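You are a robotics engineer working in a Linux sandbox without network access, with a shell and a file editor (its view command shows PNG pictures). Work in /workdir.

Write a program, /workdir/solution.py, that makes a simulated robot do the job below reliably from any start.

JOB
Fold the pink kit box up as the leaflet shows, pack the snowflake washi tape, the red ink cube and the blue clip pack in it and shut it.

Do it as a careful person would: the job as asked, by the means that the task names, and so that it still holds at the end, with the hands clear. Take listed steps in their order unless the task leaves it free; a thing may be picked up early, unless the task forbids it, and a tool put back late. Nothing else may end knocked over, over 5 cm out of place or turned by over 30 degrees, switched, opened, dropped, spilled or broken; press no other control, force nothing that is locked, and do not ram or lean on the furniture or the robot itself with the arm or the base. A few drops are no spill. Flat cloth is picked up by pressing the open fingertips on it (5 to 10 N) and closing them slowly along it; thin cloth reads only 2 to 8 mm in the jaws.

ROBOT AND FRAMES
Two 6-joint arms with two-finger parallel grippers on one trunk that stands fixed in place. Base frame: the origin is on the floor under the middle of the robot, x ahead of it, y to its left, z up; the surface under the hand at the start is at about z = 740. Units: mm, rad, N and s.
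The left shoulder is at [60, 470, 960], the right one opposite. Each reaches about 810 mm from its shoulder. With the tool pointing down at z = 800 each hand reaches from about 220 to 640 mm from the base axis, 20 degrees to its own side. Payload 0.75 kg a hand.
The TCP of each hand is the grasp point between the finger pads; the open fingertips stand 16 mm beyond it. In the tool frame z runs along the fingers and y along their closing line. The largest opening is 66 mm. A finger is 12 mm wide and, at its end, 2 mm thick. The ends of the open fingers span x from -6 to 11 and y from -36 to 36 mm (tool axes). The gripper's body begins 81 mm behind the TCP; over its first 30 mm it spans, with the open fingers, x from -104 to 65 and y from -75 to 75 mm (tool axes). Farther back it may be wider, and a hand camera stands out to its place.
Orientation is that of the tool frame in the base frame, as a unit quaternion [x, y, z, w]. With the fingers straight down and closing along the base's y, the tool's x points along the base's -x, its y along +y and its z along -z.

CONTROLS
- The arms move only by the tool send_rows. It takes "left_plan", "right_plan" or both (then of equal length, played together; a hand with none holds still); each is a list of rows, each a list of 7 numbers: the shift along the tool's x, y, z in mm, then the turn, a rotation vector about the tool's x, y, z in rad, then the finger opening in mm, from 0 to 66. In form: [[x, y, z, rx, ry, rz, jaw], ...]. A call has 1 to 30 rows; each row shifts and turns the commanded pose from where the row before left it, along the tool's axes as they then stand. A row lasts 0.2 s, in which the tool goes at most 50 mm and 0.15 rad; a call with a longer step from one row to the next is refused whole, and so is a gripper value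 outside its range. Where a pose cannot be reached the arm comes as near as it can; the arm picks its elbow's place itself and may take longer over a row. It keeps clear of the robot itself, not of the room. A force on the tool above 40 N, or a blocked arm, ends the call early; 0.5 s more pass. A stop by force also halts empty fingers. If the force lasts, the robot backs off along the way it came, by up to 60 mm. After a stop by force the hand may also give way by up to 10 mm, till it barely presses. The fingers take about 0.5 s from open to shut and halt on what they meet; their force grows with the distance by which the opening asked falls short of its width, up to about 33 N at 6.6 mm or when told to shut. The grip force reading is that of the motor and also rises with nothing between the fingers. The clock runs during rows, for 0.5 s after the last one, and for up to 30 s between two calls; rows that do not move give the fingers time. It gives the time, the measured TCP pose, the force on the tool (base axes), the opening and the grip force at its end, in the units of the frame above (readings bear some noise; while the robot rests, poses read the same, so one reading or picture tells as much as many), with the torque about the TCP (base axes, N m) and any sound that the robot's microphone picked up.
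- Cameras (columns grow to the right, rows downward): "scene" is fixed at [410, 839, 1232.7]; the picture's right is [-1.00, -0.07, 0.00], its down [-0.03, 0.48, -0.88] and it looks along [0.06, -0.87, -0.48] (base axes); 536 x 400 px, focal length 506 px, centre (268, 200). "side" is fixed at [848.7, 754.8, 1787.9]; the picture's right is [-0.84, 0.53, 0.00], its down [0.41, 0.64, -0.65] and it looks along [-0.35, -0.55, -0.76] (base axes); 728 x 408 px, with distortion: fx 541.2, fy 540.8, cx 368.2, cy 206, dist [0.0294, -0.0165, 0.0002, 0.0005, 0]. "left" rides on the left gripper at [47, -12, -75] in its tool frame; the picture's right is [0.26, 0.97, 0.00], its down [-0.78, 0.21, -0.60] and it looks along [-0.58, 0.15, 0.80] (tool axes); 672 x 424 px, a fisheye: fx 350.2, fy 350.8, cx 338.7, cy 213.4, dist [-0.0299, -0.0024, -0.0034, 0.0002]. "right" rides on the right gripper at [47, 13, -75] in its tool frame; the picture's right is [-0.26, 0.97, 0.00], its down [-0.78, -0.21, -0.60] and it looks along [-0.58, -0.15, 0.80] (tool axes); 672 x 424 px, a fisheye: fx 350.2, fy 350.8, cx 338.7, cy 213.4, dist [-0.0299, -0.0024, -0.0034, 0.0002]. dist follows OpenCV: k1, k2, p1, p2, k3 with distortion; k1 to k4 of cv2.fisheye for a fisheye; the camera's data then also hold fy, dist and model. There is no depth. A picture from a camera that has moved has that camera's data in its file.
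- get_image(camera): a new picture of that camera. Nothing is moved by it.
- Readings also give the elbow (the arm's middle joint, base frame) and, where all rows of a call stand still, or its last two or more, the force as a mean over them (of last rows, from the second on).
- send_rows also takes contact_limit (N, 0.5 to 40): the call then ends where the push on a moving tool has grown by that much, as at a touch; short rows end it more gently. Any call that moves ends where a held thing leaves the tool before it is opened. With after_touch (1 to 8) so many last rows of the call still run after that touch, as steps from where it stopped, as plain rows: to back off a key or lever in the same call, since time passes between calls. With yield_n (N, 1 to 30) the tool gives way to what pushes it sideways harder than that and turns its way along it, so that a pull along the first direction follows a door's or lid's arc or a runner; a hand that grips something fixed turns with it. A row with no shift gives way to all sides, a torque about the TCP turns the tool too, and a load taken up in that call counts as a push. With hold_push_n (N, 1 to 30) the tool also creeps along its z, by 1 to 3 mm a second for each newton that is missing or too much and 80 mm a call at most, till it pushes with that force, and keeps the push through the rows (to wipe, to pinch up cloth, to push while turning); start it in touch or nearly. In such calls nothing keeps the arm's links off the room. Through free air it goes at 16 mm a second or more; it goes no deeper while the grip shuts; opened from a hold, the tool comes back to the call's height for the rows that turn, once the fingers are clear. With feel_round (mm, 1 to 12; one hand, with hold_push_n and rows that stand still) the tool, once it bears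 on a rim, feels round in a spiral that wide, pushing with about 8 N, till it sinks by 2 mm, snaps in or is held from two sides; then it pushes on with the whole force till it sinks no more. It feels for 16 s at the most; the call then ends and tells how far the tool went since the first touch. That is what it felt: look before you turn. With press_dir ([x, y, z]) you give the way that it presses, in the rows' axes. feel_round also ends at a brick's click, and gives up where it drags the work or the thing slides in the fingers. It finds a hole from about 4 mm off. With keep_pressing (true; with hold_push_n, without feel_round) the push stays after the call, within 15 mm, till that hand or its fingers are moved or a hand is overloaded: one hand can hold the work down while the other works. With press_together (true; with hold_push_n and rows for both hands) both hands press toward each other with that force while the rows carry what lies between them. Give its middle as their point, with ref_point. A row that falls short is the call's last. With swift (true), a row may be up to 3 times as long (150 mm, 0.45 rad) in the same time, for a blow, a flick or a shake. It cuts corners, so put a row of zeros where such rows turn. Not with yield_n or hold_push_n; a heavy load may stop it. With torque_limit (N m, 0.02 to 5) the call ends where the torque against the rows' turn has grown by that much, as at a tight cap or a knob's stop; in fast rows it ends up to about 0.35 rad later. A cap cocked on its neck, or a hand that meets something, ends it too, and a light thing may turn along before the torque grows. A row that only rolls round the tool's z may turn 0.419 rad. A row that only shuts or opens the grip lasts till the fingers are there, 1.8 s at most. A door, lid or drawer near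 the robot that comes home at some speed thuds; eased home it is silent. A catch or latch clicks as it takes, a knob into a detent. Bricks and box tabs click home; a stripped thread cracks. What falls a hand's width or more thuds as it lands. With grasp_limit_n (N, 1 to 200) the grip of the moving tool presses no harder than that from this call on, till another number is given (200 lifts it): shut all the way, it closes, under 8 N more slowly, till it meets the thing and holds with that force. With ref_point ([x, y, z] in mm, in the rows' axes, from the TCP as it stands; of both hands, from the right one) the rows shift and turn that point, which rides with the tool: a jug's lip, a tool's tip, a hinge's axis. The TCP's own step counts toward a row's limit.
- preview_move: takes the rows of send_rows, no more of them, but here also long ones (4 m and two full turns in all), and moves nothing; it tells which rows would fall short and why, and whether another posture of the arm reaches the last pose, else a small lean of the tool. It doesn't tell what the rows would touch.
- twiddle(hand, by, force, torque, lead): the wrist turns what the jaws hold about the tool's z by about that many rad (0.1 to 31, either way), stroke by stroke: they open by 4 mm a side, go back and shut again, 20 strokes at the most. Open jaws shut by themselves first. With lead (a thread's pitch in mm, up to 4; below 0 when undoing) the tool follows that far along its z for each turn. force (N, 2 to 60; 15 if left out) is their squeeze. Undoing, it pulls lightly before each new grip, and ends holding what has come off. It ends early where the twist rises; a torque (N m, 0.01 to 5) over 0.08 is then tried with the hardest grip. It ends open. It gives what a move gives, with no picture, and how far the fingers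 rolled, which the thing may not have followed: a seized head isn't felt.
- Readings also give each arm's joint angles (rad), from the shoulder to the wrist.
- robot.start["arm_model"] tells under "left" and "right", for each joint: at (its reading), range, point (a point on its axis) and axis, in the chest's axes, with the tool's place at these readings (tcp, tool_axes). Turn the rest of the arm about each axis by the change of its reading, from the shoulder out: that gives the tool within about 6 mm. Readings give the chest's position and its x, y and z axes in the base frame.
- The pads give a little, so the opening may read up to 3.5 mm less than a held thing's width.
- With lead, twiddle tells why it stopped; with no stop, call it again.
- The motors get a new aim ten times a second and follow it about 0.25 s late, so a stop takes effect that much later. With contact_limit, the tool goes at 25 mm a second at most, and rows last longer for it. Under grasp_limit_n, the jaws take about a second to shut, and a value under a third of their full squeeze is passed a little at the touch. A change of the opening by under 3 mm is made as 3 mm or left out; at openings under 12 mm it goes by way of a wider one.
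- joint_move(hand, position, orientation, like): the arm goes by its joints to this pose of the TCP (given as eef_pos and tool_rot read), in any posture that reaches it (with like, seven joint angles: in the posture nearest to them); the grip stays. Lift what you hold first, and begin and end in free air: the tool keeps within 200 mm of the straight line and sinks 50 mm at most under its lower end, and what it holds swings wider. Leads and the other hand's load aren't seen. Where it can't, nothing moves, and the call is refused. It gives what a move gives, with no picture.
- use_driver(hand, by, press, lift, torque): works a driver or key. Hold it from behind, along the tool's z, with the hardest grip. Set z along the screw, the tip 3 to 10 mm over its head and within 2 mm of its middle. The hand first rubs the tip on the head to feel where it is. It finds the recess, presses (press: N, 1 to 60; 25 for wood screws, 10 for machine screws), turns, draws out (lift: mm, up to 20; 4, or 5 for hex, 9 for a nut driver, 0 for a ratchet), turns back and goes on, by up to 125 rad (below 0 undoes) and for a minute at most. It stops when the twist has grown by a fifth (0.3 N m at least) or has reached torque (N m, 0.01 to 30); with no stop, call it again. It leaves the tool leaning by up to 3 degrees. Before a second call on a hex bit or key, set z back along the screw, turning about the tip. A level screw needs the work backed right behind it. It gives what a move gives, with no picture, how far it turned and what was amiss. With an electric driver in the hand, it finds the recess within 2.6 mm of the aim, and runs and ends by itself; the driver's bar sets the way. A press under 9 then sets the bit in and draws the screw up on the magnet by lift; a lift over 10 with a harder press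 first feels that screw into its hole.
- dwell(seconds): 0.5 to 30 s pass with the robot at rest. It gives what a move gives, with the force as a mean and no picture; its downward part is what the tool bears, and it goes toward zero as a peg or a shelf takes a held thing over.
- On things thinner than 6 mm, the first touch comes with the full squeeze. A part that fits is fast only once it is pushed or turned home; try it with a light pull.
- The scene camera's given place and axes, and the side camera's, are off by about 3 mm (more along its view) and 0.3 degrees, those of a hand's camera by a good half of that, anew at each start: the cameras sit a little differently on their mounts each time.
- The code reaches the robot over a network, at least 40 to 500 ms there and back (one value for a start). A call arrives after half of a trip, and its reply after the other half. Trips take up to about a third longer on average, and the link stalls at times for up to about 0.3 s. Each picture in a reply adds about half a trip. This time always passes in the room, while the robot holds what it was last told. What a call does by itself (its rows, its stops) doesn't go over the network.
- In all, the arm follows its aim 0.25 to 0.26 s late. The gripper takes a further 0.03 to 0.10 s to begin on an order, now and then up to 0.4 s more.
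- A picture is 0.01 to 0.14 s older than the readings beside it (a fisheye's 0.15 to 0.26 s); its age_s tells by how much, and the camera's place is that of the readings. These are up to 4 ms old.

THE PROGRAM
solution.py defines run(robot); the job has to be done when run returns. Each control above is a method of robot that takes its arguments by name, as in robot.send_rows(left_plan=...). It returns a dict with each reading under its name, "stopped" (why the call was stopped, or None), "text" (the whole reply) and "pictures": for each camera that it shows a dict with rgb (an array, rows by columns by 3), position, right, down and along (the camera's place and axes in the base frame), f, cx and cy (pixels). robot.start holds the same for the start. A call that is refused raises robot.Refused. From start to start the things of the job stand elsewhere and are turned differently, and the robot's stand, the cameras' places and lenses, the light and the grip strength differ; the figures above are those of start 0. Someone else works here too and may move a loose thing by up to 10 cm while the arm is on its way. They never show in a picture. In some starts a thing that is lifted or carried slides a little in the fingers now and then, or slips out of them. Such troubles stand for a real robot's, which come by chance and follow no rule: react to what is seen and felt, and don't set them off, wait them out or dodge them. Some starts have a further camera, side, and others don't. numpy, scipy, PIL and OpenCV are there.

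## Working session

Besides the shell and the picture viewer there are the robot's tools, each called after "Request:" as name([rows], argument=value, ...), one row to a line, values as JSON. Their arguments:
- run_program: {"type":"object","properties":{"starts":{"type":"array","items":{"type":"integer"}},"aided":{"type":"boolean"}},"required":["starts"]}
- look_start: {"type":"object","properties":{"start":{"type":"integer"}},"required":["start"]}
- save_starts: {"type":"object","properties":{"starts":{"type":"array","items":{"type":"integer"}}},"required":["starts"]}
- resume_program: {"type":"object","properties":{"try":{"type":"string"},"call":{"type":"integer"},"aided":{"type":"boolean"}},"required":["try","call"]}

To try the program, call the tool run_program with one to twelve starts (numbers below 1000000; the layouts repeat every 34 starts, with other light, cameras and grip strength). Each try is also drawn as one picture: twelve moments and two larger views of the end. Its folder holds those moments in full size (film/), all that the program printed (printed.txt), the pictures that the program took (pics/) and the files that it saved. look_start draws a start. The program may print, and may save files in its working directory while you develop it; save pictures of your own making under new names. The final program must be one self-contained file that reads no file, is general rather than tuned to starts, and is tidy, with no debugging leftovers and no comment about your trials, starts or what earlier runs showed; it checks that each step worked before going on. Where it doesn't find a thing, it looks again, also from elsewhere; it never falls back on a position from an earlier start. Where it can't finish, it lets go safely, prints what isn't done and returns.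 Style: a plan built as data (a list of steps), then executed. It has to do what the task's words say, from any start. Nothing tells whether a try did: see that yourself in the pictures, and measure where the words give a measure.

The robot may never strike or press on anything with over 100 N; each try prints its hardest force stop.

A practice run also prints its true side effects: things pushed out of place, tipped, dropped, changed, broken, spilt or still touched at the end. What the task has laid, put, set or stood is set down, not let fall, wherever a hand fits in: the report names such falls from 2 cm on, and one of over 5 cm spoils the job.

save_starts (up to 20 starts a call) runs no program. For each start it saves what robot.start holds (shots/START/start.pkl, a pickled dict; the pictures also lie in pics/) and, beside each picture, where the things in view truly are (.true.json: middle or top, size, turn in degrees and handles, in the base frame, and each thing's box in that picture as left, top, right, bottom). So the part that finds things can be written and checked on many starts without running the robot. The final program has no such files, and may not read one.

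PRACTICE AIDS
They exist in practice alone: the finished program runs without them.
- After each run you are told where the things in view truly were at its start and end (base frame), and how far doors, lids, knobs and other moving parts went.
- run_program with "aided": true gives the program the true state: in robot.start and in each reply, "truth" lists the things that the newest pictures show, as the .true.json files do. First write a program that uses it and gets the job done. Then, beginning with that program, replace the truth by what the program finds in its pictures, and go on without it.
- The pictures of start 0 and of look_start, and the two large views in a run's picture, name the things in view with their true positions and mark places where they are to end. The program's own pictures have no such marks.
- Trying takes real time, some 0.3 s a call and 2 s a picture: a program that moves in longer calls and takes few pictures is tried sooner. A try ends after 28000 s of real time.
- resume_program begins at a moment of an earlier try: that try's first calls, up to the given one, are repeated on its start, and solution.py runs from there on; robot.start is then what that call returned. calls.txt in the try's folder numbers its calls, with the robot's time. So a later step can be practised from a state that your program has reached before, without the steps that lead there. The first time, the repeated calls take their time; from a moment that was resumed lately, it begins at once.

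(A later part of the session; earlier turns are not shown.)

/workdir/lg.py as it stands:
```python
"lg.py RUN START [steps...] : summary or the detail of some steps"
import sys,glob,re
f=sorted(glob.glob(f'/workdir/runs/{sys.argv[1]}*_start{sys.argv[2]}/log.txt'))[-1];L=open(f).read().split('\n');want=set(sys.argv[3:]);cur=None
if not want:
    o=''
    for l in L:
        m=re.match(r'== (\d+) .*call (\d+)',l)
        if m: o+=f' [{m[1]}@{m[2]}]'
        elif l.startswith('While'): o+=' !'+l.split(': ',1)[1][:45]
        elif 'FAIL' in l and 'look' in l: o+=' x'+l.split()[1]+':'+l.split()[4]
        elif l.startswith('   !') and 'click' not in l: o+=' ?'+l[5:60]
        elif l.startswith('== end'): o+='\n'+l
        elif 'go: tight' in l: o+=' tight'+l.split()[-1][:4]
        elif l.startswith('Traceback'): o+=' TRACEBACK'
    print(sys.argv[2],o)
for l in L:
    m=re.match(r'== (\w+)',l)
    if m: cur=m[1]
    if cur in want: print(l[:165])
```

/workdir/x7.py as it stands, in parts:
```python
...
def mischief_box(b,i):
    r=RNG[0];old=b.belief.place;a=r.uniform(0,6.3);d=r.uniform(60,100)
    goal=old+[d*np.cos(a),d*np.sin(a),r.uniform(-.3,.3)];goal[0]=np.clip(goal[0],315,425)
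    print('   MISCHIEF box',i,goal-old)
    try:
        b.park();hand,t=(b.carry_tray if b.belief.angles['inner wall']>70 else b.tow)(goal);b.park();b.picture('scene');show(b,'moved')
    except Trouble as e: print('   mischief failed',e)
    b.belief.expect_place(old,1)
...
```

Request:
run_program(starts=[35,36,37,38,39,40,41,42,43,44], aided=true)

```text
start 35: the program ran to its end; ended at 1685 s after 792 calls; force stops 0; side effects: none; picture: runs/053_start35/film.png
truly, at the start (base frame, mm): pink kit box middle [335.0, 33.0, 741.0], turned -111.0 degrees; snowflake washi tape middle [296.0, -212.0, 757.0], turned 57.0 degrees; pink kit box inside top [337.0, 32.0, 743.0], turned -111.0 degrees; red ink cube middle [353.0, -267.0, 757.0], turned -135.0 degrees; blue clip pack middle [390.0, -336.0, 757.0], turned -149.0 degrees; pink kit box front wall middle [251.0, 65.0, 741.0], turned to -0.0 degrees (shut 90.0, open 0.0); pink kit box wall top middle [226.0, 75.0, 741.0], turned to -0.0 degrees (shut 90.0, open 0.0); pink kit box right side middle [300.0, -61.0, 741.0], turned to -0.0 degrees (shut 90.0, open 0.0); pink kit box right front ear middle [213.0, -28.0, 741.0], turned to -0.0 degrees (shut 90.0, open 0.0); pink kit box inner wall middle [201.0, 84.0, 741.0], turned to 0.0 degrees (shut 90.0, open 0.0); pink kit box left side middle [371.0, 126.0, 741.0], turned to -0.0 degrees (shut 90.0, open 0.0); pink kit box left front ear middle [285.0, 159.0, 741.0], turned to -0.0 degrees (shut 90.0, open 0.0); pink kit box back wall middle [420.0, 0.0, 741.0], turned to -0.0 degrees (shut 90.0, open 0.0); goods board middle [347.0, -272.0, 744.0], turned -143.0 degrees; pink kit box right back ear middle [383.0, -93.0,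 741.0], turned to 0.0 degrees (shut 90.0, open 0.0); pink kit box left back ear middle [455.0, 94.0, 741.0], turned to 0.0 degrees (shut 90.0, open 0.0)
truly, at the end (base frame, mm): pink kit box middle [335.0, 57.0, 741.0], turned 1.0 degrees; snowflake washi tape middle [298.0, 60.0, 752.0], turned 58.0 degrees; pink kit box inside top [335.0, 59.0, 743.0], turned 1.0 degrees; red ink cube middle [357.0, 86.0, 752.0], turned -178.0 degrees; blue clip pack middle [362.0, 41.0, 752.0], turned -179.0 degrees; goods board middle [348.0, -267.0, 744.0], turned -143.0 degrees; pink kit box back wall middle [333.0, 124.0, 765.0], turned to 87.5 degrees (shut 90.0, open 0.0); pink kit box left back ear middle [283.0, 119.0, 765.0], turned to 89.4 degrees (shut 90.0, open 0.0); pink kit box right back ear middle [383.0, 122.0, 765.0], turned to 89.4 degrees (shut 90.0, open 0.0); pink kit box lid middle [334.0, 64.0, 786.0], turned to 95.0 degrees (shut 90.0, open 0.0); pink kit box left lid wing middle [263.0, 60.0, 768.0], turned to 90.2 degrees (shut 90.0, open 0.0); pink kit box left side middle [258.0, 55.0, 765.0], turned to 89.7 degrees (shut 90.0, open 0.0); pink kit box right lid wing middle [406.0, 64.0, 768.0], turned to 90.4 degrees (shut 90.0, open 0.0); pink kit box right side middle [411.0, 59.0, 765.0], turned to 89.7 degrees (shut 90.0, open 0.0)
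truly, parts that move: pink kit box front wall turns from 90 (shut) to 0 (open) degrees: -0 at the start, -2.2 to 91.1 on the way, 89.4 at the end; pink kit box wall top turns from 90 (shut) to 0 (open) degrees: -0 at the start, -0.9 to 97.4 on the way, 92.9 at the end; pink kit box right side turns from 90 (shut) to 0 (open) degrees: -0 at the start, -0.1 to 137.5 on the way, 89.7 at the end; pink kit box right front ear turns from 90 (shut) to 0 (open) degrees: -0 at the start, -6.3 to 145.8 on the way, 89.6 at the end; pink kit box inner wall turns from 90 (shut) to 0 (open) degrees: 0 at the start, -0.1 to 106.5 on the way, 86.3 at the end; pink kit box left side turns from 90 (shut) to 0 (open) degrees: -0 at the start, -0 to 142.7 on the way, 89.7 at the end; pink kit box left front ear turns from 90 (shut) to 0 (open) degrees: -0 at the start, -18.4 to 145.3 on the way, 89.6 at the end; pink kit box back wall turns from 90 (shut) to 0 (open) degrees: -0 at the start, -0.7 to 90.6 on the way, 87.5 at the end
The box is folded, packed and shut.

start 36: the program ran to its end; ended at 1926 s after 780 calls; force stops 0; side effects: none; picture: runs/053_start36/film.png
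truly, at the start (base frame, mm): pink kit box middle [395.0, 121.0, 741.0], turned -87.0 degrees; snowflake washi tape middle [323.0, -212.0, 757.0], turned -170.0 degrees; pink kit box inside top [397.0, 121.0, 743.0], turned -87.0 degrees; red ink cube middle [324.0, -133.0, 757.0], turned -2.0 degrees; blue clip pack middle [349.0, -58.0, 757.0], turned -16.0 degrees; goods board middle [332.0, -134.0, 744.0], turned -10.0 degrees; pink kit box right side middle [400.0, 21.0, 741.0], turned to -0.0 degrees (shut 90.0, open 0.0); pink kit box right front ear middle [308.0, 17.0, 741.0], turned to -0.0 degrees (shut 90.0, open 0.0); pink kit box front wall middle [305.0, 117.0, 741.0], turned to -0.0 degrees (shut 90.0, open 0.0); pink kit box wall top middle [278.0, 115.0, 741.0], turned to -0.0 degrees (shut 90.0, open 0.0); pink kit box right back ear middle [490.0, 25.0, 741.0], turned to 0.0 degrees (shut 90.0, open 0.0); pink kit box inner wall middle [252.0, 114.0, 741.0], turned to 0.0 degrees (shut 90.0, open 0.0); pink kit box left front ear middle [298.0, 216.0, 741.0], turned to -0.0 degrees (shut 90.0, open 0.0); pink kit box left side middle [391.0, 221.0, 741.0], turned to -0.0 degrees (shut 90.0, open 0.0); pink kit box back wall middle [486.0, 125.0, 741.0], turned to -0.0 degrees (shut 90.0, open 0.0); pink kit box left back ear middle [480.0, 225.0, 741.0], turned to 0.0 degrees (shut 90.0, open 0.0)
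truly, at the end (base frame, mm): pink kit box middle [337.0, 88.0, 741.0], turned 1.0 degrees; snowflake washi tape middle [303.0, 89.0, 752.0], turned -166.0 degrees; pink kit box inside top [337.0, 90.0, 743.0], turned 1.0 degrees; red ink cube middle [354.0, 120.0, 752.0], turned 3.0 degrees; blue clip pack middle [362.0, 75.0, 752.0], turned 1.0 degrees; pink kit box back wall middle [335.0, 156.0, 765.0], turned to 87.3 degrees (shut 90.0, open 0.0); pink kit box left back ear middle [285.0, 150.0, 765.0], turned to 89.4 degrees (shut 90.0, open 0.0); pink kit box right back ear middle [386.0, 153.0, 765.0], turned to 89.4 degrees (shut 90.0, open 0.0); pink kit box lid middle [337.0, 95.0, 789.0], turned to 92.6 degrees (shut 90.0, open 0.0); goods board middle [328.0, -129.0, 744.0], turned -10.0 degrees; pink kit box left lid wing middle [265.0, 91.0, 771.0], turned to 91.1 degrees (shut 90.0, open 0.0); pink kit box left side middle [260.0, 86.0, 765.0], turned to 89.2 degrees (shut 90.0, open 0.0); pink kit box right lid wing middle [408.0, 94.0, 771.0], turned to 91.5 degrees (shut 90.0, open 0.0); pink kit box right side middle [414.0, 90.0, 765.0], turned to 89.2 degrees (shut 90.0, open 0.0); pink kit box wall top middle [338.0, 25.0, 789.0], turned to 88.1 degrees (shut 90.0, open 0.0); pink kit box lid flap middle [338.0, 33.0, 770.0], turned to 87.0 degrees (shut 90.0, open 0.0)
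truly, parts that move: pink kit box right side turns from 90 (shut) to 0 (open) degrees: -0 at the start, -0 to 138.1 on the way, 89.2 at the end; pink kit box right front ear turns from 90 (shut) to 0 (open) degrees: -0 at the start, -7.5 to 145.7 on the way, 89.6 at the end; pink kit box front wall turns from 90 (shut) to 0 (open) degrees: -0 at the start, -3.4 to 91 on the way, 89.4 at the end; pink kit box wall top turns from 90 (shut) to 0 (open) degrees: -0 at the start, -0.9 to 97.4 on the way, 88.1 at the end; pink kit box right back ear turns from 90 (shut) to 0 (open) degrees: 0 at the start, -7.5 to 145 on the way, 89.4 at the end; pink kit box inner wall turns from 90 (shut) to 0 (open) degrees: 0 at the start, -0.1 to 107.8 on the way, 91 at the end; pink kit box left front ear turns from 90 (shut) to 0 (open) degrees: -0 at the start, -19 to 145.7 on the way, 89.6 at the end; pink kit box left side turns from 90 (shut) to 0 (open) degrees: -0 at the start, -0 to 142.9 on the way, 89.2 at the end
The box is folded, packed and shut.

start 37: the program ran to its end; ended at 1618 s after 740 calls; force stops 0; side effects: none; picture: runs/053_start37/film.png
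truly, at the start (base frame, mm): pink kit box middle [454.0, 199.0, 741.0], turned 15.0 degrees; snowflake washi tape middle [286.0, -100.0, 757.0], turned 105.0 degrees; pink kit box inside top [453.0, 200.0, 743.0], turned 15.0 degrees; red ink cube middle [365.0, -94.0, 757.0], turned -87.0 degrees; blue clip pack middle [442.0, -113.0, 757.0], turned -101.0 degrees; pink kit box left side middle [357.0, 172.0, 741.0], turned to -0.0 degrees (shut 90.0, open 0.0); pink kit box left front ear middle [381.0, 83.0, 741.0], turned to -0.0 degrees (shut 90.0, open 0.0); pink kit box left back ear middle [333.0, 259.0, 741.0], turned to 0.0 degrees (shut 90.0, open 0.0); pink kit box front wall middle [477.0, 111.0, 741.0], turned to -0.0 degrees (shut 90.0, open 0.0); pink kit box wall top middle [484.0, 86.0, 741.0], turned to -0.0 degrees (shut 90.0, open 0.0); pink kit box inner wall middle [491.0, 60.0, 741.0], turned to 0.0 degrees (shut 90.0, open 0.0); pink kit box back wall middle [430.0, 286.0, 741.0], turned to -0.0 degrees (shut 90.0, open 0.0); goods board middle [364.0, -102.0, 744.0], turned -95.0 degrees; pink kit box left lid wing middle [320.0, 347.0, 741.0], turned to 0.0 degrees (shut 90.0, open 0.0); pink kit box right side middle [550.0, 225.0, 741.0], turned to -0.0 degrees (shut 90.0, open 0.0); pink kit box right front ear middle [574.0, 136.0, 741.0], turned to -0.0 degrees (shut 90.0, open 0.0)
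truly, at the end (base frame, mm): pink kit box middle [341.0, 51.0, 741.0], turned 1.0 degrees; pink kit box inside top [341.0, 53.0, 743.0], turned 1.0 degrees; red ink cube middle [362.0, 79.0, 752.0], turned -88.0 degrees; blue clip pack middle [365.0, 38.0, 752.0], turned 1.0 degrees; pink kit box back wall middle [340.0, 119.0, 765.0], turned to 87.4 degrees (shut 90.0, open 0.0); goods board middle [363.0, -106.0, 744.0], turned -75.0 degrees; pink kit box lid middle [341.0, 58.0, 788.0], turned to 93.3 degrees (shut 90.0, open 0.0); pink kit box left lid wing middle [269.0, 54.0, 770.0], turned to 90.5 degrees (shut 90.0, open 0.0); pink kit box left side middle [264.0, 50.0, 765.0], turned to 89.3 degrees (shut 90.0, open 0.0); pink kit box right lid wing middle [412.0, 57.0, 770.0], turned to 91.3 degrees (shut 90.0, open 0.0); pink kit box right side middle [418.0, 53.0, 765.0], turned to 89.3 degrees (shut 90.0, open 0.0)
truly, parts that move: pink kit box left side turns from 90 (shut) to 0 (open) degrees: -0 at the start, -0 to 143.5 on the way, 89.3 at the end; pink kit box left front ear turns from 90 (shut) to 0 (open) degrees: -0 at the start, -20.5 to 145.4 on the way, 89.6 at the end; pink kit box left back ear turns from 90 (shut) to 0 (open) degrees: 0 at the start, -20.5 to 146.2 on the way, 89.4 at the end; pink kit box front wall turns from 90 (shut) to 0 (open) degrees: -0 at the start, -3.1 to 91.1 on the way, 89.4 at the end; pink kit box wall top turns from 90 (shut) to 0 (open) degrees: -0 at the start, -1 to 97.2 on the way, 88.2 at the end; pink kit box inner wall turns from 90 (shut) to 0 (open) degrees: 0 at the start, -0.3 to 110.7 on the way, 91 at the end; pink kit box back wall turns from 90 (shut) to 0 (open) degrees: -0 at the start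, -3.7 to 90.6 on the way, 87.4 at the end; pink kit box left lid wing turns from 90 (shut) to 0 (open) degrees: 0 at the start, 0 to 155 on the way, 90.5 at the end
The box is folded, packed and shut.

start 38: the program ran to its end; ended at 2083 s after 792 calls; force stops 0; side effects: none; picture: runs/053_start38/film.png
truly, at the start (base frame, mm): pink kit box middle [379.0, 106.0, 741.0], turned -43.0 degrees; snowflake washi tape middle [349.0, -119.0, 757.0], turned 9.0 degrees; pink kit box inside top [380.0, 107.0, 743.0], turned -43.0 degrees; red ink cube middle [347.0, -198.0, 757.0], turned 177.0 degrees; blue clip pack middle [321.0, -272.0, 757.0], turned 163.0 degrees; goods board middle [339.0, -196.0, 744.0], turned 169.0 degrees; pink kit box right front ear middle [389.0, -30.0, 741.0], turned to -0.0 degrees (shut 90.0, open 0.0); pink kit box left side middle [306.0, 174.0, 741.0], turned to -0.0 degrees (shut 90.0, open 0.0); pink kit box front wall middle [317.0, 40.0, 741.0], turned to -0.0 degrees (shut 90.0, open 0.0); pink kit box left front ear middle [243.0, 107.0, 741.0], turned to -0.0 degrees (shut 90.0, open 0.0); pink kit box wall top middle [299.0, 21.0, 741.0], turned to -0.0 degrees (shut 90.0, open 0.0); pink kit box back wall middle [441.0, 171.0, 741.0], turned to -0.0 degrees (shut 90.0, open 0.0); pink kit box inner wall middle [281.0, 1.0, 741.0], turned to 0.0 degrees (shut 90.0, open 0.0); pink kit box left back ear middle [368.0, 240.0, 741.0], turned to 0.0 degrees (shut 90.0, open 0.0); pink kit box right side middle [452.0, 37.0, 741.0], turned to -0.0 degrees (shut 90.0, open 0.0); pink kit box right back ear middle [514.0, 102.0, 741.0], turned to 0.0 degrees (shut 90.0, open 0.0)
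truly, at the end (base frame, mm): pink kit box middle [336.0, 61.0, 741.0], turned 2.0 degrees; pink kit box inside top [336.0, 63.0, 743.0], turned 2.0 degrees; goods board middle [335.0, -198.0, 744.0], turned 173.0 degrees; pink kit box back wall middle [333.0, 129.0, 765.0], turned to 87.3 degrees (shut 90.0, open 0.0); pink kit box lid middle [335.0, 68.0, 789.0], turned to 92.5 degrees (shut 90.0, open 0.0); pink kit box left lid wing middle [264.0, 62.0, 771.0], turned to 90.9 degrees (shut 90.0, open 0.0); pink kit box right lid wing middle [407.0, 68.0, 771.0], turned to 91.1 degrees (shut 90.0, open 0.0); pink kit box left side middle [259.0, 58.0, 765.0], turned to 89.7 degrees (shut 90.0, open 0.0); pink kit box right side middle [412.0, 64.0, 765.0], turned to 89.7 degrees (shut 90.0, open 0.0)
truly, parts that move: pink kit box right front ear turns from 90 (shut) to 0 (open) degrees: -0 at the start, -9.2 to 145.6 on the way, 89.6 at the end; pink kit box left side turns from 90 (shut) to 0 (open) degrees: -0 at the start, -0 to 143.3 on the way, 89.7 at the end; pink kit box front wall turns from 90 (shut) to 0 (open) degrees: -0 at the start, -3.3 to 91 on the way, 89.4 at the end; pink kit box left front ear turns from 90 (shut) to 0 (open) degrees: -0 at the start, -20 to 146.1 on the way, 89.6 at the end; pink kit box wall top turns from 90 (shut) to 0 (open) degrees: -0 at the start, -1.1 to 98.2 on the way, 89 at the end; pink kit box back wall turns from 90 (shut) to 0 (open) degrees: -0 at the start, -2.4 to 90.6 on the way, 87.3 at the end; pink kit box inner wall turns from 90 (shut) to 0 (open) degrees: 0 at the start, -0.5 to 105.9 on the way, 90.2 at the end; pink kit box left back ear turns from 90 (shut) to 0 (open) degrees: 0 at the start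, -20 to 146.3 on the way, 89.4 at the end
The box is folded, packed and shut.

start 39: the program ran to its end; ended at 831 s after 347 calls; force stops 0; side effects: kb board was pushed out of place; picture: runs/053_start39/film.png
truly, at the start (base frame, mm): pink kit box middle [327.0, 109.0, 741.0], turned -48.0 degrees; snowflake washi tape middle [316.0, -289.0, 757.0], turned -150.0 degrees; pink kit box inside top [328.0, 110.0, 743.0], turned -48.0 degrees; red ink cube middle [289.0, -215.0, 757.0], turned 18.0 degrees; blue clip pack middle [287.0, -136.0, 757.0], turned 4.0 degrees; goods board middle [297.0, -213.0, 744.0], turned 10.0 degrees; pink kit box right side middle [395.0, 35.0, 741.0], turned to -0.0 degrees (shut 90.0, open 0.0); pink kit box right front ear middle [326.0, -27.0, 741.0], turned to -0.0 degrees (shut 90.0, open 0.0); pink kit box front wall middle [260.0, 48.0, 741.0], turned to -0.0 degrees (shut 90.0, open 0.0); pink kit box wall top middle [240.0, 30.0, 741.0], turned to -0.0 degrees (shut 90.0, open 0.0); pink kit box right back ear middle [461.0, 95.0, 741.0], turned to 0.0 degrees (shut 90.0, open 0.0); pink kit box inner wall middle [221.0, 12.0, 741.0], turned to 0.0 degrees (shut 90.0, open 0.0); pink kit box back wall middle [394.0, 170.0, 741.0], turned to -0.0 degrees (shut 90.0, open 0.0); pink kit box left side middle [259.0, 183.0, 741.0], turned to -0.0 degrees (shut 90.0, open 0.0); pink kit box left front ear middle [191.0, 120.0, 741.0], turned to -0.0 degrees (shut 90.0, open 0.0); pink kit box left back ear middle [326.0, 243.0, 741.0], turned to 0.0 degrees (shut 90.0, open 0.0)
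truly, at the end (base frame, mm): pink kit box middle [354.0, 15.0, 742.0], turned 3.0 degrees; snowflake washi tape middle [314.0, -413.0, 757.0], turned -152.0 degrees; pink kit box inside top [354.0, 17.0, 743.0], turned 3.0 degrees; red ink cube middle [290.0, -338.0, 757.0], turned 16.0 degrees; blue clip pack middle [290.0, -259.0, 757.0], turned 2.0 degrees; goods board middle [298.0, -337.0, 744.0], turned 8.0 degrees; pink kit box lid flap middle [339.0, 270.0, 742.0], turned to 0.1 degrees (shut 90.0, open 0.0); pink kit box lid middle [344.0, 190.0, 741.0], turned to 0.4 degrees (shut 90.0, open 0.0); pink kit box left lid wing middle [254.0, 188.0, 742.0], turned to 0.1 degrees (shut 90.0, open 0.0); pink kit box right lid wing middle [433.0, 198.0, 742.0], turned to 1.3 degrees (shut 90.0, open 0.0); pink kit box inner wall middle [363.0, -128.0, 742.0], turned to 0.1 degrees (shut 90.0, open 0.0); pink kit box back wall middle [349.0, 105.0, 742.0], turned to -0.6 degrees (shut 90.0, open 0.0); pink kit box left back ear middle [298.0, 77.0, 768.0], turned to 85.4 degrees (shut 90.0, open 0.0); pink kit box right back ear middle [409.0, 84.0, 772.0], turned to 85.4 degrees (shut 90.0, open 0.0); pink kit box wall top middle [361.0, -102.0, 742.0], turned to 0.1 degrees (shut 90.0, open 0.0); pink kit box left front ear middle [308.0, -53.0, 768.0], turned to 85.4 degrees (shut 90.0, open 0.0)
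truly, parts that move: pink kit box right side turns from 90 (shut) to 0 (open) degrees: -0 at the start, -0.3 to 135.6 on the way, 71.6 at the end; pink kit box right front ear turns from 90 (shut) to 0 (open) degrees: -0 at the start, -1.7 to -0 on the way, -1 at the end; pink kit box front wall turns from 90 (shut) to 0 (open) degrees: -0 at the start, -3.5 to 3.5 on the way, 0.4 at the end; pink kit box wall top turns from 90 (shut) to 0 (open) degrees: -0 at the start, -0.2 to 1.2 on the way, 0.1 at the end; pink kit box right back ear turns from 90 (shut) to 0 (open) degrees: 0 at the start, -1.7 to 145.5 on the way, 85.4 at the end; pink kit box inner wall turns from 90 (shut) to 0 (open) degrees: 0 at the start, 0 to 2.3 on the way, 0.1 at the end; pink kit box back wall turns from 90 (shut) to 0 (open) degrees: -0 at the start, -1.9 to 10.9 on the way, -0.6 at the end; pink kit box left side turns from 90 (shut) to 0 (open) degrees: -0 at the start, -0 to 143.2 on the way, 84.6 at the end
Not done: fold the right front ear in; start the front wall; fold the

start 40: the program ran to its end; ended at 1844 s after 852 calls; force stops 1, the hardest at 43 N; side effects: none; picture: runs/053_start40/film.png
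truly, at the start (base frame, mm): pink kit box middle [466.0, 82.0, 741.0], turned -33.0 degrees; snowflake washi tape middle [387.0, -174.0, 757.0], turned -14.0 degrees; pink kit box inside top [467.0, 84.0, 743.0], turned -33.0 degrees; red ink cube middle [353.0, -246.0, 757.0], turned 154.0 degrees; blue clip pack middle [299.0, -304.0, 757.0], turned 140.0 degrees; pink kit box left front ear middle [332.0, 59.0, 741.0], turned to -0.0 degrees (shut 90.0, open 0.0); pink kit box left side middle [382.0, 137.0, 741.0], turned to -0.0 degrees (shut 90.0, open 0.0); pink kit box front wall middle [417.0, 7.0, 741.0], turned to -0.0 degrees (shut 90.0, open 0.0); pink kit box wall top middle [403.0, -16.0, 741.0], turned to -0.0 degrees (shut 90.0, open 0.0); pink kit box left back ear middle [431.0, 212.0, 741.0], turned to 0.0 degrees (shut 90.0, open 0.0); pink kit box inner wall middle [388.0, -38.0, 741.0], turned to 0.0 degrees (shut 90.0, open 0.0); goods board middle [347.0, -242.0, 744.0], turned 146.0 degrees; pink kit box back wall middle [515.0, 158.0, 741.0], turned to -0.0 degrees (shut 90.0, open 0.0); pink kit box right front ear middle [500.0, -49.0, 741.0], turned to -0.0 degrees (shut 90.0, open 0.0); pink kit box right side middle [550.0, 28.0, 741.0], turned to -0.0 degrees (shut 90.0, open 0.0); pink kit box left lid wing middle [488.0, 281.0, 741.0], turned to 0.0 degrees (shut 90.0, open 0.0)
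truly, at the end (base frame, mm): pink kit box middle [341.0, 53.0, 741.0], turned 1.0 degrees; pink kit box inside top [341.0, 54.0, 743.0], turned 1.0 degrees; goods board middle [348.0, -234.0, 744.0], turned 146.0 degrees; pink kit box back wall middle [340.0, 120.0, 765.0], turned to 87.3 degrees (shut 90.0, open 0.0); pink kit box lid middle [341.0, 60.0, 789.0], turned to 92.5 degrees (shut 90.0, open 0.0); pink kit box left lid wing middle [269.0, 56.0, 771.0], turned to 90.5 degrees (shut 90.0, open 0.0); pink kit box left side middle [265.0, 51.0, 765.0], turned to 89.4 degrees (shut 90.0, open 0.0); pink kit box right lid wing middle [413.0, 58.0, 771.0], turned to 91.0 degrees (shut 90.0, open 0.0); pink kit box right side middle [418.0, 54.0, 765.0], turned to 89.4 degrees (shut 90.0, open 0.0)
truly, parts that move: pink kit box left front ear turns from 90 (shut) to 0 (open) degrees: -0 at the start, -14.7 to 145.7 on the way, 89.6 at the end; pink kit box left side turns from 90 (shut) to 0 (open) degrees: -0 at the start, -0 to 141.5 on the way, 89.4 at the end; pink kit box front wall turns from 90 (shut) to 0 (open) degrees: -0 at the start, -2.3 to 91.3 on the way, 89.4 at the end; pink kit box wall top turns from 90 (shut) to 0 (open) degrees: -0 at the start, -1.2 to 97.1 on the way, 90.8 at the end; pink kit box left back ear turns from 90 (shut) to 0 (open) degrees: 0 at the start, -14.6 to 146 on the way, 89.4 at the end; pink kit box inner wall turns from 90 (shut) to 0 (open) degrees: 0 at the start, -0.6 to 110.1 on the way, 88.3 at the end; pink kit box back wall turns from 90 (shut) to 0 (open) degrees: -0 at the start, -12.3 to 90.6 on the way, 87.3 at the end; pink kit box right front ear turns from 90 (shut) to 0 (open) degrees: -0 at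 the start, -6.2 to 145.9 on the way, 89.6 at the end
The box is folded, packed and shut.

start 41: the program ran to its end; ended at 2012 s after 883 calls; force stops 1, the hardest at 45 N; side effects: none; picture: runs/053_start41/film.png
truly, at the start (base frame, mm): pink kit box middle [376.0, 136.0, 741.0], turned -69.0 degrees; snowflake washi tape middle [422.0, -200.0, 757.0], turned -147.0 degrees; pink kit box inside top [378.0, 136.0, 743.0], turned -69.0 degrees; red ink cube middle [391.0, -127.0, 757.0], turned 21.0 degrees; blue clip pack middle [386.0, -48.0, 757.0], turned 7.0 degrees; goods board middle [399.0, -125.0, 744.0], turned 13.0 degrees; pink kit box front wall middle [292.0, 104.0, 741.0], turned to -0.0 degrees (shut 90.0, open 0.0); pink kit box wall top middle [267.0, 95.0, 741.0], turned to -0.0 degrees (shut 90.0, open 0.0); pink kit box right front ear middle [325.0, 10.0, 741.0], turned to -0.0 degrees (shut 90.0, open 0.0); pink kit box left side middle [341.0, 229.0, 741.0], turned to -0.0 degrees (shut 90.0, open 0.0); pink kit box left front ear middle [255.0, 197.0, 741.0], turned to -0.0 degrees (shut 90.0, open 0.0); pink kit box inner wall middle [242.0, 85.0, 741.0], turned to 0.0 degrees (shut 90.0, open 0.0); pink kit box right side middle [412.0, 42.0, 741.0], turned to -0.0 degrees (shut 90.0, open 0.0); pink kit box back wall middle [461.0, 167.0, 741.0], turned to -0.0 degrees (shut 90.0, open 0.0); pink kit box left back ear middle [425.0, 261.0, 741.0], turned to 0.0 degrees (shut 90.0, open 0.0); pink kit box right back ear middle [495.0, 73.0, 741.0], turned to 0.0 degrees (shut 90.0, open 0.0)
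truly, at the end (base frame, mm): pink kit box middle [345.0, 99.0, 741.0], turned 1.0 degrees; pink kit box inside top [345.0, 101.0, 743.0], turned 1.0 degrees; pink kit box back wall middle [344.0, 167.0, 765.0], turned to 87.4 degrees (shut 90.0, open 0.0); pink kit box lid middle [345.0, 106.0, 787.0], turned to 94.2 degrees (shut 90.0, open 0.0); pink kit box left lid wing middle [274.0, 103.0, 769.0], turned to 91.4 degrees (shut 90.0, open 0.0); pink kit box left side middle [269.0, 98.0, 765.0], turned to 89.5 degrees (shut 90.0, open 0.0); goods board middle [398.0, -120.0, 744.0], turned 11.0 degrees; pink kit box right side middle [422.0, 101.0, 765.0], turned to 89.5 degrees (shut 90.0, open 0.0); pink kit box wall top middle [347.0, 36.0, 788.0], turned to 91.8 degrees (shut 90.0, open 0.0); pink kit box lid flap middle [347.0, 44.0, 766.0], turned to 85.4 degrees (shut 90.0, open 0.0); pink kit box inner wall middle [347.0, 40.0, 765.0], turned to 87.3 degrees (shut 90.0, open 0.0); pink kit box front wall middle [347.0, 33.0, 765.0], turned to 89.4 degrees (shut 90.0, open 0.0)
truly, parts that move: pink kit box front wall turns from 90 (shut) to 0 (open) degrees: -0 at the start, -1.1 to 91.6 on the way, 89.4 at the end; pink kit box wall top turns from 90 (shut) to 0 (open) degrees: -0 at the start, -0.8 to 97.5 on the way, 91.8 at the end; pink kit box right front ear turns from 90 (shut) to 0 (open) degrees: -0 at the start, -7.3 to 145 on the way, 89.6 at the end; pink kit box left side turns from 90 (shut) to 0 (open) degrees: -0 at the start, -0 to 142.3 on the way, 89.5 at the end; pink kit box left front ear turns from 90 (shut) to 0 (open) degrees: -0 at the start, -17.2 to 146.1 on the way, 89.6 at the end; pink kit box inner wall turns from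 90 (shut) to 0 (open) degrees: 0 at the start, -0.5 to 109.9 on the way, 87.3 at the end; pink kit box right side turns from 90 (shut) to 0 (open) degrees: -0 at the start, -0 to 138 on the way, 89.5 at the end; pink kit box back wall turns from 90 (shut) to 0 (open) degrees: -0 at the start, -2.6 to 90.6 on the way, 87.4 at the end
The box is folded, packed and shut.

start 42: the program ran to its end; ended at 1733 s after 734 calls; force stops 0; side effects: kb board was pushed out of place; picture: runs/053_start42/film.png
truly, at the start (base frame, mm): pink kit box middle [445.0, 199.0, 741.0], turned 0.0 degrees; snowflake washi tape middle [363.0, -59.0, 757.0], turned 48.0 degrees; pink kit box inside top [445.0, 201.0, 743.0], turned 0.0 degrees; red ink cube middle [411.0, -122.0, 757.0], turned -144.0 degrees; blue clip pack middle [437.0, -197.0, 757.0], turned -158.0 degrees; pink kit box left front ear middle [345.0, 107.0, 741.0], turned to -0.0 degrees (shut 90.0, open 0.0); pink kit box left side middle [345.0, 199.0, 741.0], turned to -0.0 degrees (shut 90.0, open 0.0); pink kit box front wall middle [445.0, 109.0, 741.0], turned to -0.0 degrees (shut 90.0, open 0.0); pink kit box wall top middle [445.0, 82.0, 741.0], turned to -0.0 degrees (shut 90.0, open 0.0); pink kit box inner wall middle [445.0, 56.0, 741.0], turned to 0.0 degrees (shut 90.0, open 0.0); goods board middle [404.0, -126.0, 744.0], turned -152.0 degrees; pink kit box left back ear middle [345.0, 289.0, 741.0], turned to 0.0 degrees (shut 90.0, open 0.0); pink kit box back wall middle [445.0, 290.0, 741.0], turned to -0.0 degrees (shut 90.0, open 0.0); pink kit box right front ear middle [545.0, 107.0, 741.0], turned to -0.0 degrees (shut 90.0, open 0.0); pink kit box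 right side middle [545.0, 199.0, 741.0], turned to -0.0 degrees (shut 90.0, open 0.0); pink kit box left lid wing middle [356.0, 378.0, 741.0], turned to 0.0 degrees (shut 90.0, open 0.0)
truly, at the end (base frame, mm): pink kit box middle [340.0, 65.0, 742.0], turned 2.0 degrees; snowflake washi tape middle [353.0, -253.0, 757.0], turned 55.0 degrees; pink kit box inside top [340.0, 67.0, 743.0], turned 2.0 degrees; red ink cube middle [408.0, -307.0, 757.0], turned -137.0 degrees; blue clip pack middle [442.0, -383.0, 757.0], turned -150.0 degrees; pink kit box lid flap middle [333.0, 233.0, 883.0], turned to 57.0 degrees (shut 90.0, open 0.0); pink kit box lid middle [334.0, 207.0, 815.0], turned to 29.6 degrees (shut 90.0, open 0.0); pink kit box left lid wing middle [263.0, 191.0, 827.0], turned to 91.1 degrees (shut 90.0, open 0.0); pink kit box right lid wing middle [406.0, 197.0, 827.0], turned to 91.6 degrees (shut 90.0, open 0.0); goods board middle [400.0, -322.0, 744.0], turned -143.0 degrees; pink kit box back wall middle [337.0, 153.0, 752.0], turned to 27.2 degrees (shut 90.0, open 0.0); pink kit box left back ear middle [287.0, 128.0, 765.0], turned to 85.3 degrees (shut 90.0, open 0.0); pink kit box right back ear middle [388.0, 132.0, 765.0], turned to 85.5 degrees (shut 90.0, open 0.0); pink kit box left side middle [264.0, 62.0, 765.0], turned to 89.8 degrees (shut 90.0, open 0.0); pink kit box right side middle [417.0, 68.0, 765.0], turned to 89.8 degrees (shut 90.0, open 0.0)
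truly, parts that move: pink kit box left front ear turns from 90 (shut) to 0 (open) degrees: -0 at the start, -17.2 to 146 on the way, 89.6 at the end; pink kit box left side turns from 90 (shut) to 0 (open) degrees: -0 at the start, -0 to 142.3 on the way, 89.8 at the end; pink kit box front wall turns from 90 (shut) to 0 (open) degrees: -0 at the start, -3.2 to 91.1 on the way, 89.4 at the end; pink kit box wall top turns from 90 (shut) to 0 (open) degrees: -0 at the start, -0.9 to 96.7 on the way, 94 at the end; pink kit box inner wall turns from 90 (shut) to 0 (open) degrees: 0 at the start, -1.5 to 105.6 on the way, 85.1 at the end; pink kit box left back ear turns from 90 (shut) to 0 (open) degrees: 0 at the start, -17.1 to 145.8 on the way, 85.3 at the end; pink kit box back wall turns from 90 (shut) to 0 (open) degrees: -0 at the start, -1.1 to 90.6 on the way, 27.2 at the end; pink kit box right front ear turns from 90 (shut) to 0 (open) degrees: -0 at the start, -10.4 to 145 on the way, 89.6 at the end
Not done: fold the lid flap; pack the washi tape; pack the clip pack;

start 43: the program ran to its end; ended at 1466 s after 671 calls; force stops 0; side effects: kb board was pushed out of place; picture: runs/053_start43/film.png
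truly, at the start (base frame, mm): pink kit box middle [387.0, 214.0, 741.0], turned -103.0 degrees; snowflake washi tape middle [306.0, -140.0, 757.0], turned 156.0 degrees; pink kit box inside top [388.0, 214.0, 743.0], turned -103.0 degrees; red ink cube middle [351.0, -75.0, 757.0], turned -36.0 degrees; blue clip pack middle [414.0, -27.0, 757.0], turned -50.0 degrees; goods board middle [357.0, -80.0, 744.0], turned -44.0 degrees; pink kit box right front ear middle [274.0, 137.0, 741.0], turned to -0.0 degrees (shut 90.0, open 0.0); pink kit box right side middle [364.0, 116.0, 741.0], turned to -0.0 degrees (shut 90.0, open 0.0); pink kit box front wall middle [299.0, 234.0, 741.0], turned to -0.0 degrees (shut 90.0, open 0.0); pink kit box wall top middle [272.0, 240.0, 741.0], turned to -0.0 degrees (shut 90.0, open 0.0); pink kit box inner wall middle [247.0, 246.0, 741.0], turned to 0.0 degrees (shut 90.0, open 0.0); pink kit box right back ear middle [451.0, 96.0, 741.0], turned to 0.0 degrees (shut 90.0, open 0.0); pink kit box back wall middle [474.0, 194.0, 741.0], turned to -0.0 degrees (shut 90.0, open 0.0); pink kit box left front ear middle [319.0, 332.0, 741.0], turned to -0.0 degrees (shut 90.0, open 0.0); pink kit box left side middle [409.0, 312.0, 741.0], turned to -0.0 degrees (shut 90.0, open 0.0); pink kit box left back ear middle [496.0, 291.0, 741.0], turned to 0.0 degrees (shut 90.0, open 0.0)
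truly, at the end (base frame, mm): pink kit box middle [346.0, -7.0, 742.0], turned 9.0 degrees; snowflake washi tape middle [309.0, -381.0, 757.0], turned 151.0 degrees; pink kit box inside top [346.0, -6.0, 743.0], turned 9.0 degrees; red ink cube middle [358.0, -319.0, 757.0], turned -41.0 degrees; blue clip pack middle [425.0, -277.0, 757.0], turned -55.0 degrees; pink kit box lid flap middle [315.0, 181.0, 882.0], turned to 1.5 degrees (shut 90.0, open 0.0); goods board middle [364.0, -326.0, 744.0], turned -49.0 degrees; pink kit box lid middle [323.0, 134.0, 817.0], turned to 19.3 degrees (shut 90.0, open 0.0); pink kit box right lid wing middle [411.0, 150.0, 820.0], turned to 1.3 degrees (shut 90.0, open 0.0); pink kit box left lid wing middle [234.0, 121.0, 819.0], turned to 0.1 degrees (shut 90.0, open 0.0); pink kit box wall top middle [363.0, -108.0, 775.0], turned to 52.1 degrees (shut 90.0, open 0.0); pink kit box inner wall middle [360.0, -88.0, 789.0], turned to 60.0 degrees (shut 90.0, open 0.0); pink kit box left front ear middle [304.0, -81.0, 771.0], turned to 85.0 degrees (shut 90.0, open 0.0); pink kit box front wall middle [360.0, -91.0, 757.0], turned to 40.1 degrees (shut 90.0, open 0.0); pink kit box back wall middle [332.0, 78.0, 755.0], turned to 33.9 degrees (shut 90.0, open 0.0); pink kit box right back ear middle [389.0, 66.0, 769.0], turned to 84.9 degrees (shut 90.0, open 0.0)
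truly, parts that move: pink kit box right front ear turns from 90 (shut) to 0 (open) degrees: -0 at the start, -9.2 to 145.9 on the way, 83.9 at the end; pink kit box right side turns from 90 (shut) to 0 (open) degrees: -0 at the start, -0 to 138.9 on the way, 81.5 at the end; pink kit box front wall turns from 90 (shut) to 0 (open) degrees: -0 at the start, -1.1 to 91 on the way, 40.1 at the end; pink kit box wall top turns from 90 (shut) to 0 (open) degrees: -0 at the start, -1.2 to 95.5 on the way, 52.1 at the end; pink kit box inner wall turns from 90 (shut) to 0 (open) degrees: 0 at the start, -0.9 to 111.8 on the way, 60 at the end; pink kit box right back ear turns from 90 (shut) to 0 (open) degrees: 0 at the start, -9.2 to 145.2 on the way, 84.9 at the end; pink kit box back wall turns from 90 (shut) to 0 (open) degrees: -0 at the start, -5.2 to 69.9 on the way, 33.9 at the end; pink kit box left front ear turns from 90 (shut) to 0 (open) degrees: -0 at the start, -18.5 to 145.8 on the way, 85 at the end
Not done: fold the back wall up; fold the left lid wing; fold the righ

start 44: the program ran to its end; ended at 1799 s after 861 calls; force stops 0; side effects: none; picture: runs/053_start44/film.png
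truly, at the start (base frame, mm): pink kit box middle [389.0, 211.0, 741.0], turned -100.0 degrees; snowflake washi tape middle [359.0, -75.0, 757.0], turned 36.0 degrees; pink kit box inside top [390.0, 211.0, 743.0], turned -100.0 degrees; red ink cube middle [393.0, -147.0, 757.0], turned -156.0 degrees; blue clip pack middle [403.0, -225.0, 757.0], turned -170.0 degrees; goods board middle [385.0, -149.0, 744.0], turned -164.0 degrees; pink kit box right front ear middle [280.0, 129.0, 741.0], turned to -0.0 degrees (shut 90.0, open 0.0); pink kit box right side middle [371.0, 112.0, 741.0], turned to -0.0 degrees (shut 90.0, open 0.0); pink kit box front wall middle [300.0, 227.0, 741.0], turned to -0.0 degrees (shut 90.0, open 0.0); pink kit box wall top middle [273.0, 231.0, 741.0], turned to -0.0 degrees (shut 90.0, open 0.0); pink kit box inner wall middle [247.0, 236.0, 741.0], turned to 0.0 degrees (shut 90.0, open 0.0); pink kit box right back ear middle [459.0, 97.0, 741.0], turned to 0.0 degrees (shut 90.0, open 0.0); pink kit box back wall middle [477.0, 195.0, 741.0], turned to -0.0 degrees (shut 90.0, open 0.0); pink kit box left front ear middle [315.0, 326.0, 741.0], turned to -0.0 degrees (shut 90.0, open 0.0); pink kit box left side middle [406.0, 310.0, 741.0], turned to -0.0 degrees (shut 90.0, open 0.0); pink kit box left back ear middle [494.0, 294.0, 741.0], turned to 0.0 degrees (shut 90.0, open 0.0)
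truly, at the end (base frame, mm): pink kit box middle [336.0, 77.0, 741.0], turned 1.0 degrees; pink kit box inside top [336.0, 78.0, 743.0], turned 1.0 degrees; red ink cube middle [356.0, 110.0, 752.0], turned -177.0 degrees; blue clip pack middle [361.0, 63.0, 752.0], turned -178.0 degrees; pink kit box back wall middle [334.0, 144.0, 765.0], turned to 87.3 degrees (shut 90.0, open 0.0); goods board middle [383.0, -157.0, 744.0], turned -156.0 degrees; pink kit box lid middle [336.0, 84.0, 788.0], turned to 92.9 degrees (shut 90.0, open 0.0); pink kit box left lid wing middle [264.0, 79.0, 771.0], turned to 90.5 degrees (shut 90.0, open 0.0); pink kit box left side middle [259.0, 75.0, 765.0], turned to 89.2 degrees (shut 90.0, open 0.0); pink kit box right lid wing middle [408.0, 82.0, 771.0], turned to 90.7 degrees (shut 90.0, open 0.0); pink kit box right side middle [413.0, 78.0, 765.0], turned to 89.2 degrees (shut 90.0, open 0.0)
truly, parts that move: pink kit box right front ear turns from 90 (shut) to 0 (open) degrees: -0 at the start, -7.5 to 146.3 on the way, 89.6 at the end; pink kit box right side turns from 90 (shut) to 0 (open) degrees: -0 at the start, -0.2 to 138.1 on the way, 89.2 at the end; pink kit box front wall turns from 90 (shut) to 0 (open) degrees: -0 at the start, -3.9 to 90.6 on the way, 89.4 at the end; pink kit box wall top turns from 90 (shut) to 0 (open) degrees: -0 at the start, -1.1 to 94 on the way, 84.8 at the end; pink kit box inner wall turns from 90 (shut) to 0 (open) degrees: 0 at the start, -0.8 to 110.4 on the way, 94.3 at the end; pink kit box right back ear turns from 90 (shut) to 0 (open) degrees: 0 at the start, -7.5 to 146.1 on the way, 89.4 at the end; pink kit box back wall turns from 90 (shut) to 0 (open) degrees: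 -0 at the start, -2 to 90.6 on the way, 87.3 at the end; pink kit box left front ear turns from 90 (shut) to 0 (open) degrees: -0 at the start, -21.2 to 145.5 on the way, 89.6 at the end
The box is folded, packed and shut.
```

```bash
cd /workdir; for s in 35 36 37 38 39 40 41 42 43 44; do echo "--- $s"; grep -E "While|MISCH|mischief f|FAILED" runs/053_start$s/log.txt | grep -v ": mischief" | sed 's/While trying to //;s/MISCHIEF/M/' | cut -c1-90 | tr '\n' '|'; echo; done
```

```text
--- 35
   M stop in go 1069|   M box 4 [58.7 45.9 -0. ]|start the right side: the box is not where it was|   M stop in turn_round 1455|   M stop in start_front_wall 1407|   M stop in swing_lid 1563|   M stop in turn_round 1447|   M box 22 [-35.6  75.3  -0.1]|pack the clip pack: the box is not where it was|
--- 36
   M stop in touch_down 1074|   M stop in turn_round 1447|   M stop in touch_down 1074|   M stop in touch_down 1074|   M stop in turn_round 1453|   M box 22 [-41.3  11.6  -0.1]|pack the clip pack: the box is not where it was|
--- 37
   M stop in go 1069|   M stop in turn_round 1447|   M stop in start_front_wall 1401|   M stop in touch_down 1074|   M stop in turn_round 1448|   M box 22 [-42.4  14.5   0.3]|pack the clip pack: the box is not where it was|
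--- 38
   M stop in touch_down 1074|   M box 6 [-46.7 -53.2  -0.2]|fold the right side up: the box is not where it was|   M stop in turn_round 1448|   M stop in start_front_wall 1406|   M stop in go 1069|   M stop in fold_flap 1495|   M box 22 [50.1 68.1  0.2]|pack the clip pack: the box is not where it was|   M stop in let_up 1351|
--- 39
bring the box between the arms: the move was stopped: stopped in row 5 (right hand): the a|   M stop in fold_up 1426|   M stop in turn_round 1453|fold the right front ear in: there is no room for both hands|fold the right front ear in: there is no room for both hands|fold the right front ear in: there is no room for both hands|fold the right front ear in: there is no room for both hands|fold the right front ear in: there is no room for both hands|fold the right front ear in: there is no room for both hands|346 -> FAILED 354,15,3 |
--- 40
   M stop in find_edge 1358|   M box 6 [-67.5 -55.8  -0. ]|fold the right side up: the box is not where it was|   M stop in turn_round 1450|   M stop in roll_over 1538|   M stop in touch_down 1075|   M stop in turn_round 1448|fold the left lid wing: the fingers do not hold the card|fold the left lid wing: the box is not where it was|   M box 23 [18.3 81.7  0. ]|pack the ink cube: the box is not where it was|slide the board back: the move was stopped: stopped in row 3 (right hand): the force on th|
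--- 41
   M stop in find_edge 1358|   M stop in turn_round 1447|   M stop in start_front_wall 1404|roll the inner wall over: the move was stopped: stopped in row 3 (right hand): the force o|   M stop in go 1069|   M box 18 [-32.6  56.9   0.3]|fold the left lid wing: the box is not where it was|   M stop in turn_round 1453|   M box 23 [-36.1 -10.    0.3]|pack the ink cube: the box is not where it was|   M stop in swing_lid 1563|
--- 42
   M stop in go 1069|   M box 6 [-76.7 -43.   -0.2]|fold the right side up: the box is not where it was|   M stop in turn_round 1455|   M stop in crease_wall_top 1521|   M stop in find_edge 1358|   M stop in fold_flap 1502|fold the lid flap: the fingers do not hold the card|fold the lid flap: the fingers do not hold the card|fold the lid flap: the box is not where it was|fold the lid flap: the box is not where it was|fold the lid flap: the fingers do not hold the card|730 -> FAILED 340,65,2 |
--- 43
   M stop in touch_down 1074|   M stop in turn_round 1450|   M stop in roll_over 1542|fold the back wall up: the box is not where it was|fold the back wall up: the box is not to be seen|fold the back wall up: the box is not where it was|fold the back wall up: the box is not where it was|fold the back wall up: the box is not where it was|fold the back wall up: the box is not where it was|670 -> FAILED 346,-7,9 lid=19|
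--- 44
   M stop in touch_down 1074|   M box 6 [-74.8 -58.5   0.2]|fold the right side up: the box is not where it was|   M stop in turn_round 1447|   M stop in crease_wall_top 1524|   M stop in find_edge 1358|   M stop in turn_round 1448|   M box 22 [-39.3  54.2   0.2]|pack the clip pack: the box is not where it was|
```

```bash
cd /workdir; python lg.py 053 39 6 | cut -c1-140 | head -40;  python lg.py 053 39 10 | cut -c1-140 | head -24
```

```text
== 6 fold the right side up: call 184 t 421 real 439
   look 187 left ok 90/88 s1 [0.6 3.8 0.3] lfe=0/-7 lbe=-0/-7
191 drag:1162 l 424,37,3  |@-1,-3,3 e -1,-1,-0 F 8,3,16 o0.0
192 drag:1164 l 375,20,0  |@-52,-16,3 e -7,-4,-0 F 5,-1,8 o0.0
193 drag:1164 l 337,9,-2  |@-92,-26,3 e -7,-4,0 F 4,-0,8 o0.0
194 drag:1166 l 336,9,-2  |@-94,-25,4 e -8,-3,1 F -2,-2,6 o0.0
   look 196 scene ok 273/320 s1 [ 2.4 13.2  0.3] lfe=-0/-7 lbe=-0/-7
   look 198 left ok 186/239 s2 [1.5 5.5 0.4] lfe=-0/-7 lbe=-0/-7
   look 201 right ok 60/60 s0 [0.9 5.1 0.6] lfe=-0/-7 lbe=-0/-7
205 drag:1162 r 338,9,-2 fw=-0 |@1,-140,4 e 1,2,1 F -7,0,12 o0.0
206 drag:1164 r 369,8,0  |@37,-140,4 e -1,2,1 F -7,-1,14 o0.0
207 drag:1166 r 369,8,0  |@38,-141,4 e -0,1,0 F -1,-3,17 o0.0
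   look 209 scene ok 284/321 s1 [-1.4 12.   0.1] lfe=-0/-7 lbe=-0/-7
   look 211 right ok 141/140 s2 [0.8 6.4 0.3] lfe=-0/-7 lbe=-0/-7
   look 214 left ok 167/176 s0 [0.9 4.7 0.5] lfe=-0/-7 lbe=-0/-7
218 drag:1162 l 369,9,0 llw=0 |@-92,188,5 e -1,-2,1 F 6,-0,18 o0.0
219 drag:1164 l 358,16,3 ls=84 |@-114,192,5 e -0,-2,1 F 6,-3,10 o0.0
220 drag:1166 l 357,16,3  |@-114,191,5 e -1,-2,1 F -2,-2,9 o0.0
   look 222 scene ok 288/324 s1 [ 2.1 10.6  0.1] lfe=-0/-7 lbe=-0/-7
   look 224 left ok 200/240 s1 [0.7 5.3 0.2] lfe=-0/-7 lbe=-0/-7
   plan 3 left ('right side', 1, -38)
   look 227 left ok 100/109 s0 [1.8 5.5 0.4] lfe=-0/-7 lbe=-0/-7
   look 231 left ok 81/87 s0 [1.9 5.2 0.5] lfe=-0/-7 lbe=-0/-7
235 find_edge:1358 l 357,16,3  |@102,0,9 e -3,0,1 F 8,1,3 o40.3
237 fold_up:1426 l 357,16,3 rs=136 rfe=-2 rbe=-2 |@34,-1,34 e 5,-1,6 F 3,-1,8 o40.0
   MISCHIEF stop in fold_up 1426
While trying to fold the right side up: mischief
   look 245 scene ok 233/257 s1 [-1.2  5.4 -0.1] rs=67/71 lfe=-0/-7 lbe=-0/-7
   look 245 side ok 228/258 s1 [0.1 4.  0.1] lfe=-0/-7 lbe=-0/-7
   look 247 left ok 193/229 s2 [-0.5  4.8  0.1] lfe=-0/-7 lbe=-0/-7
   look 253 left ok 168/170 s2 [-0.   4.8  0.2] lfe=-0/-7 lbe=-0/-7
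   look 253 left ok 242/280 s1 [0.  4.  0.2] lfe=-0/-7 lbe=-0/-7
   look 253 left ok 133/133 s0 [0.1 4.  0.2] lfe=-0/-7 lbe=-0/-7
253 -> done 357,16,3 rs=71
== 10 fold the right front ear in: call 314 t 760 real 775
   plan -99 None None
While trying to fold the right front ear in: there is no room for both hands
   look 320 scene ok 250/261 s1 [1.  7.7 0.3] 
   look 320 side ok 239/249 s1 [1.6 4.8 0.4] 
   look 322 left ok 278/283 s1 [0.  3.2 0.4] 
   plan -99 None None
While trying to fold the right front ear in: there is no room for both hands
   look 326 scene ok 252/261 s1 [1.2 7.3 0.4] 
   look 326 side ok 247/256 s0 [1.7 4.6 0.4] 
   look 328 left ok 249/262 s0 [0.3 3.2 0.4] 
   plan -99 None None
While trying to fold the right front ear in: there is no room for both hands
   look 332 scene ok 251/261 s1 [1.2 6.9 0.4] 
   look 332 side ok 247/250 s0 [1.7 4.2 0.4] 
   look 334 left ok 238/258 s0 [0.6 3.3 0.4] 
   plan -99 None None
While trying to fold the right front ear in: there is no room for both hands
   look 338 scene ok 251/261 s1 [1.2 6.8 0.4] 
   look 338 side ok 247/256 s0 [1.7 4.2 0.4] 
   look 340 left ok 271/283 s0 [0.3 3.5 0.4] 
   plan -99 None None
While trying to fold the right front ear in: there is no room for both hands
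   look 344 scene ok 254/261 s1 [1.2 6.8 0.4] 
```

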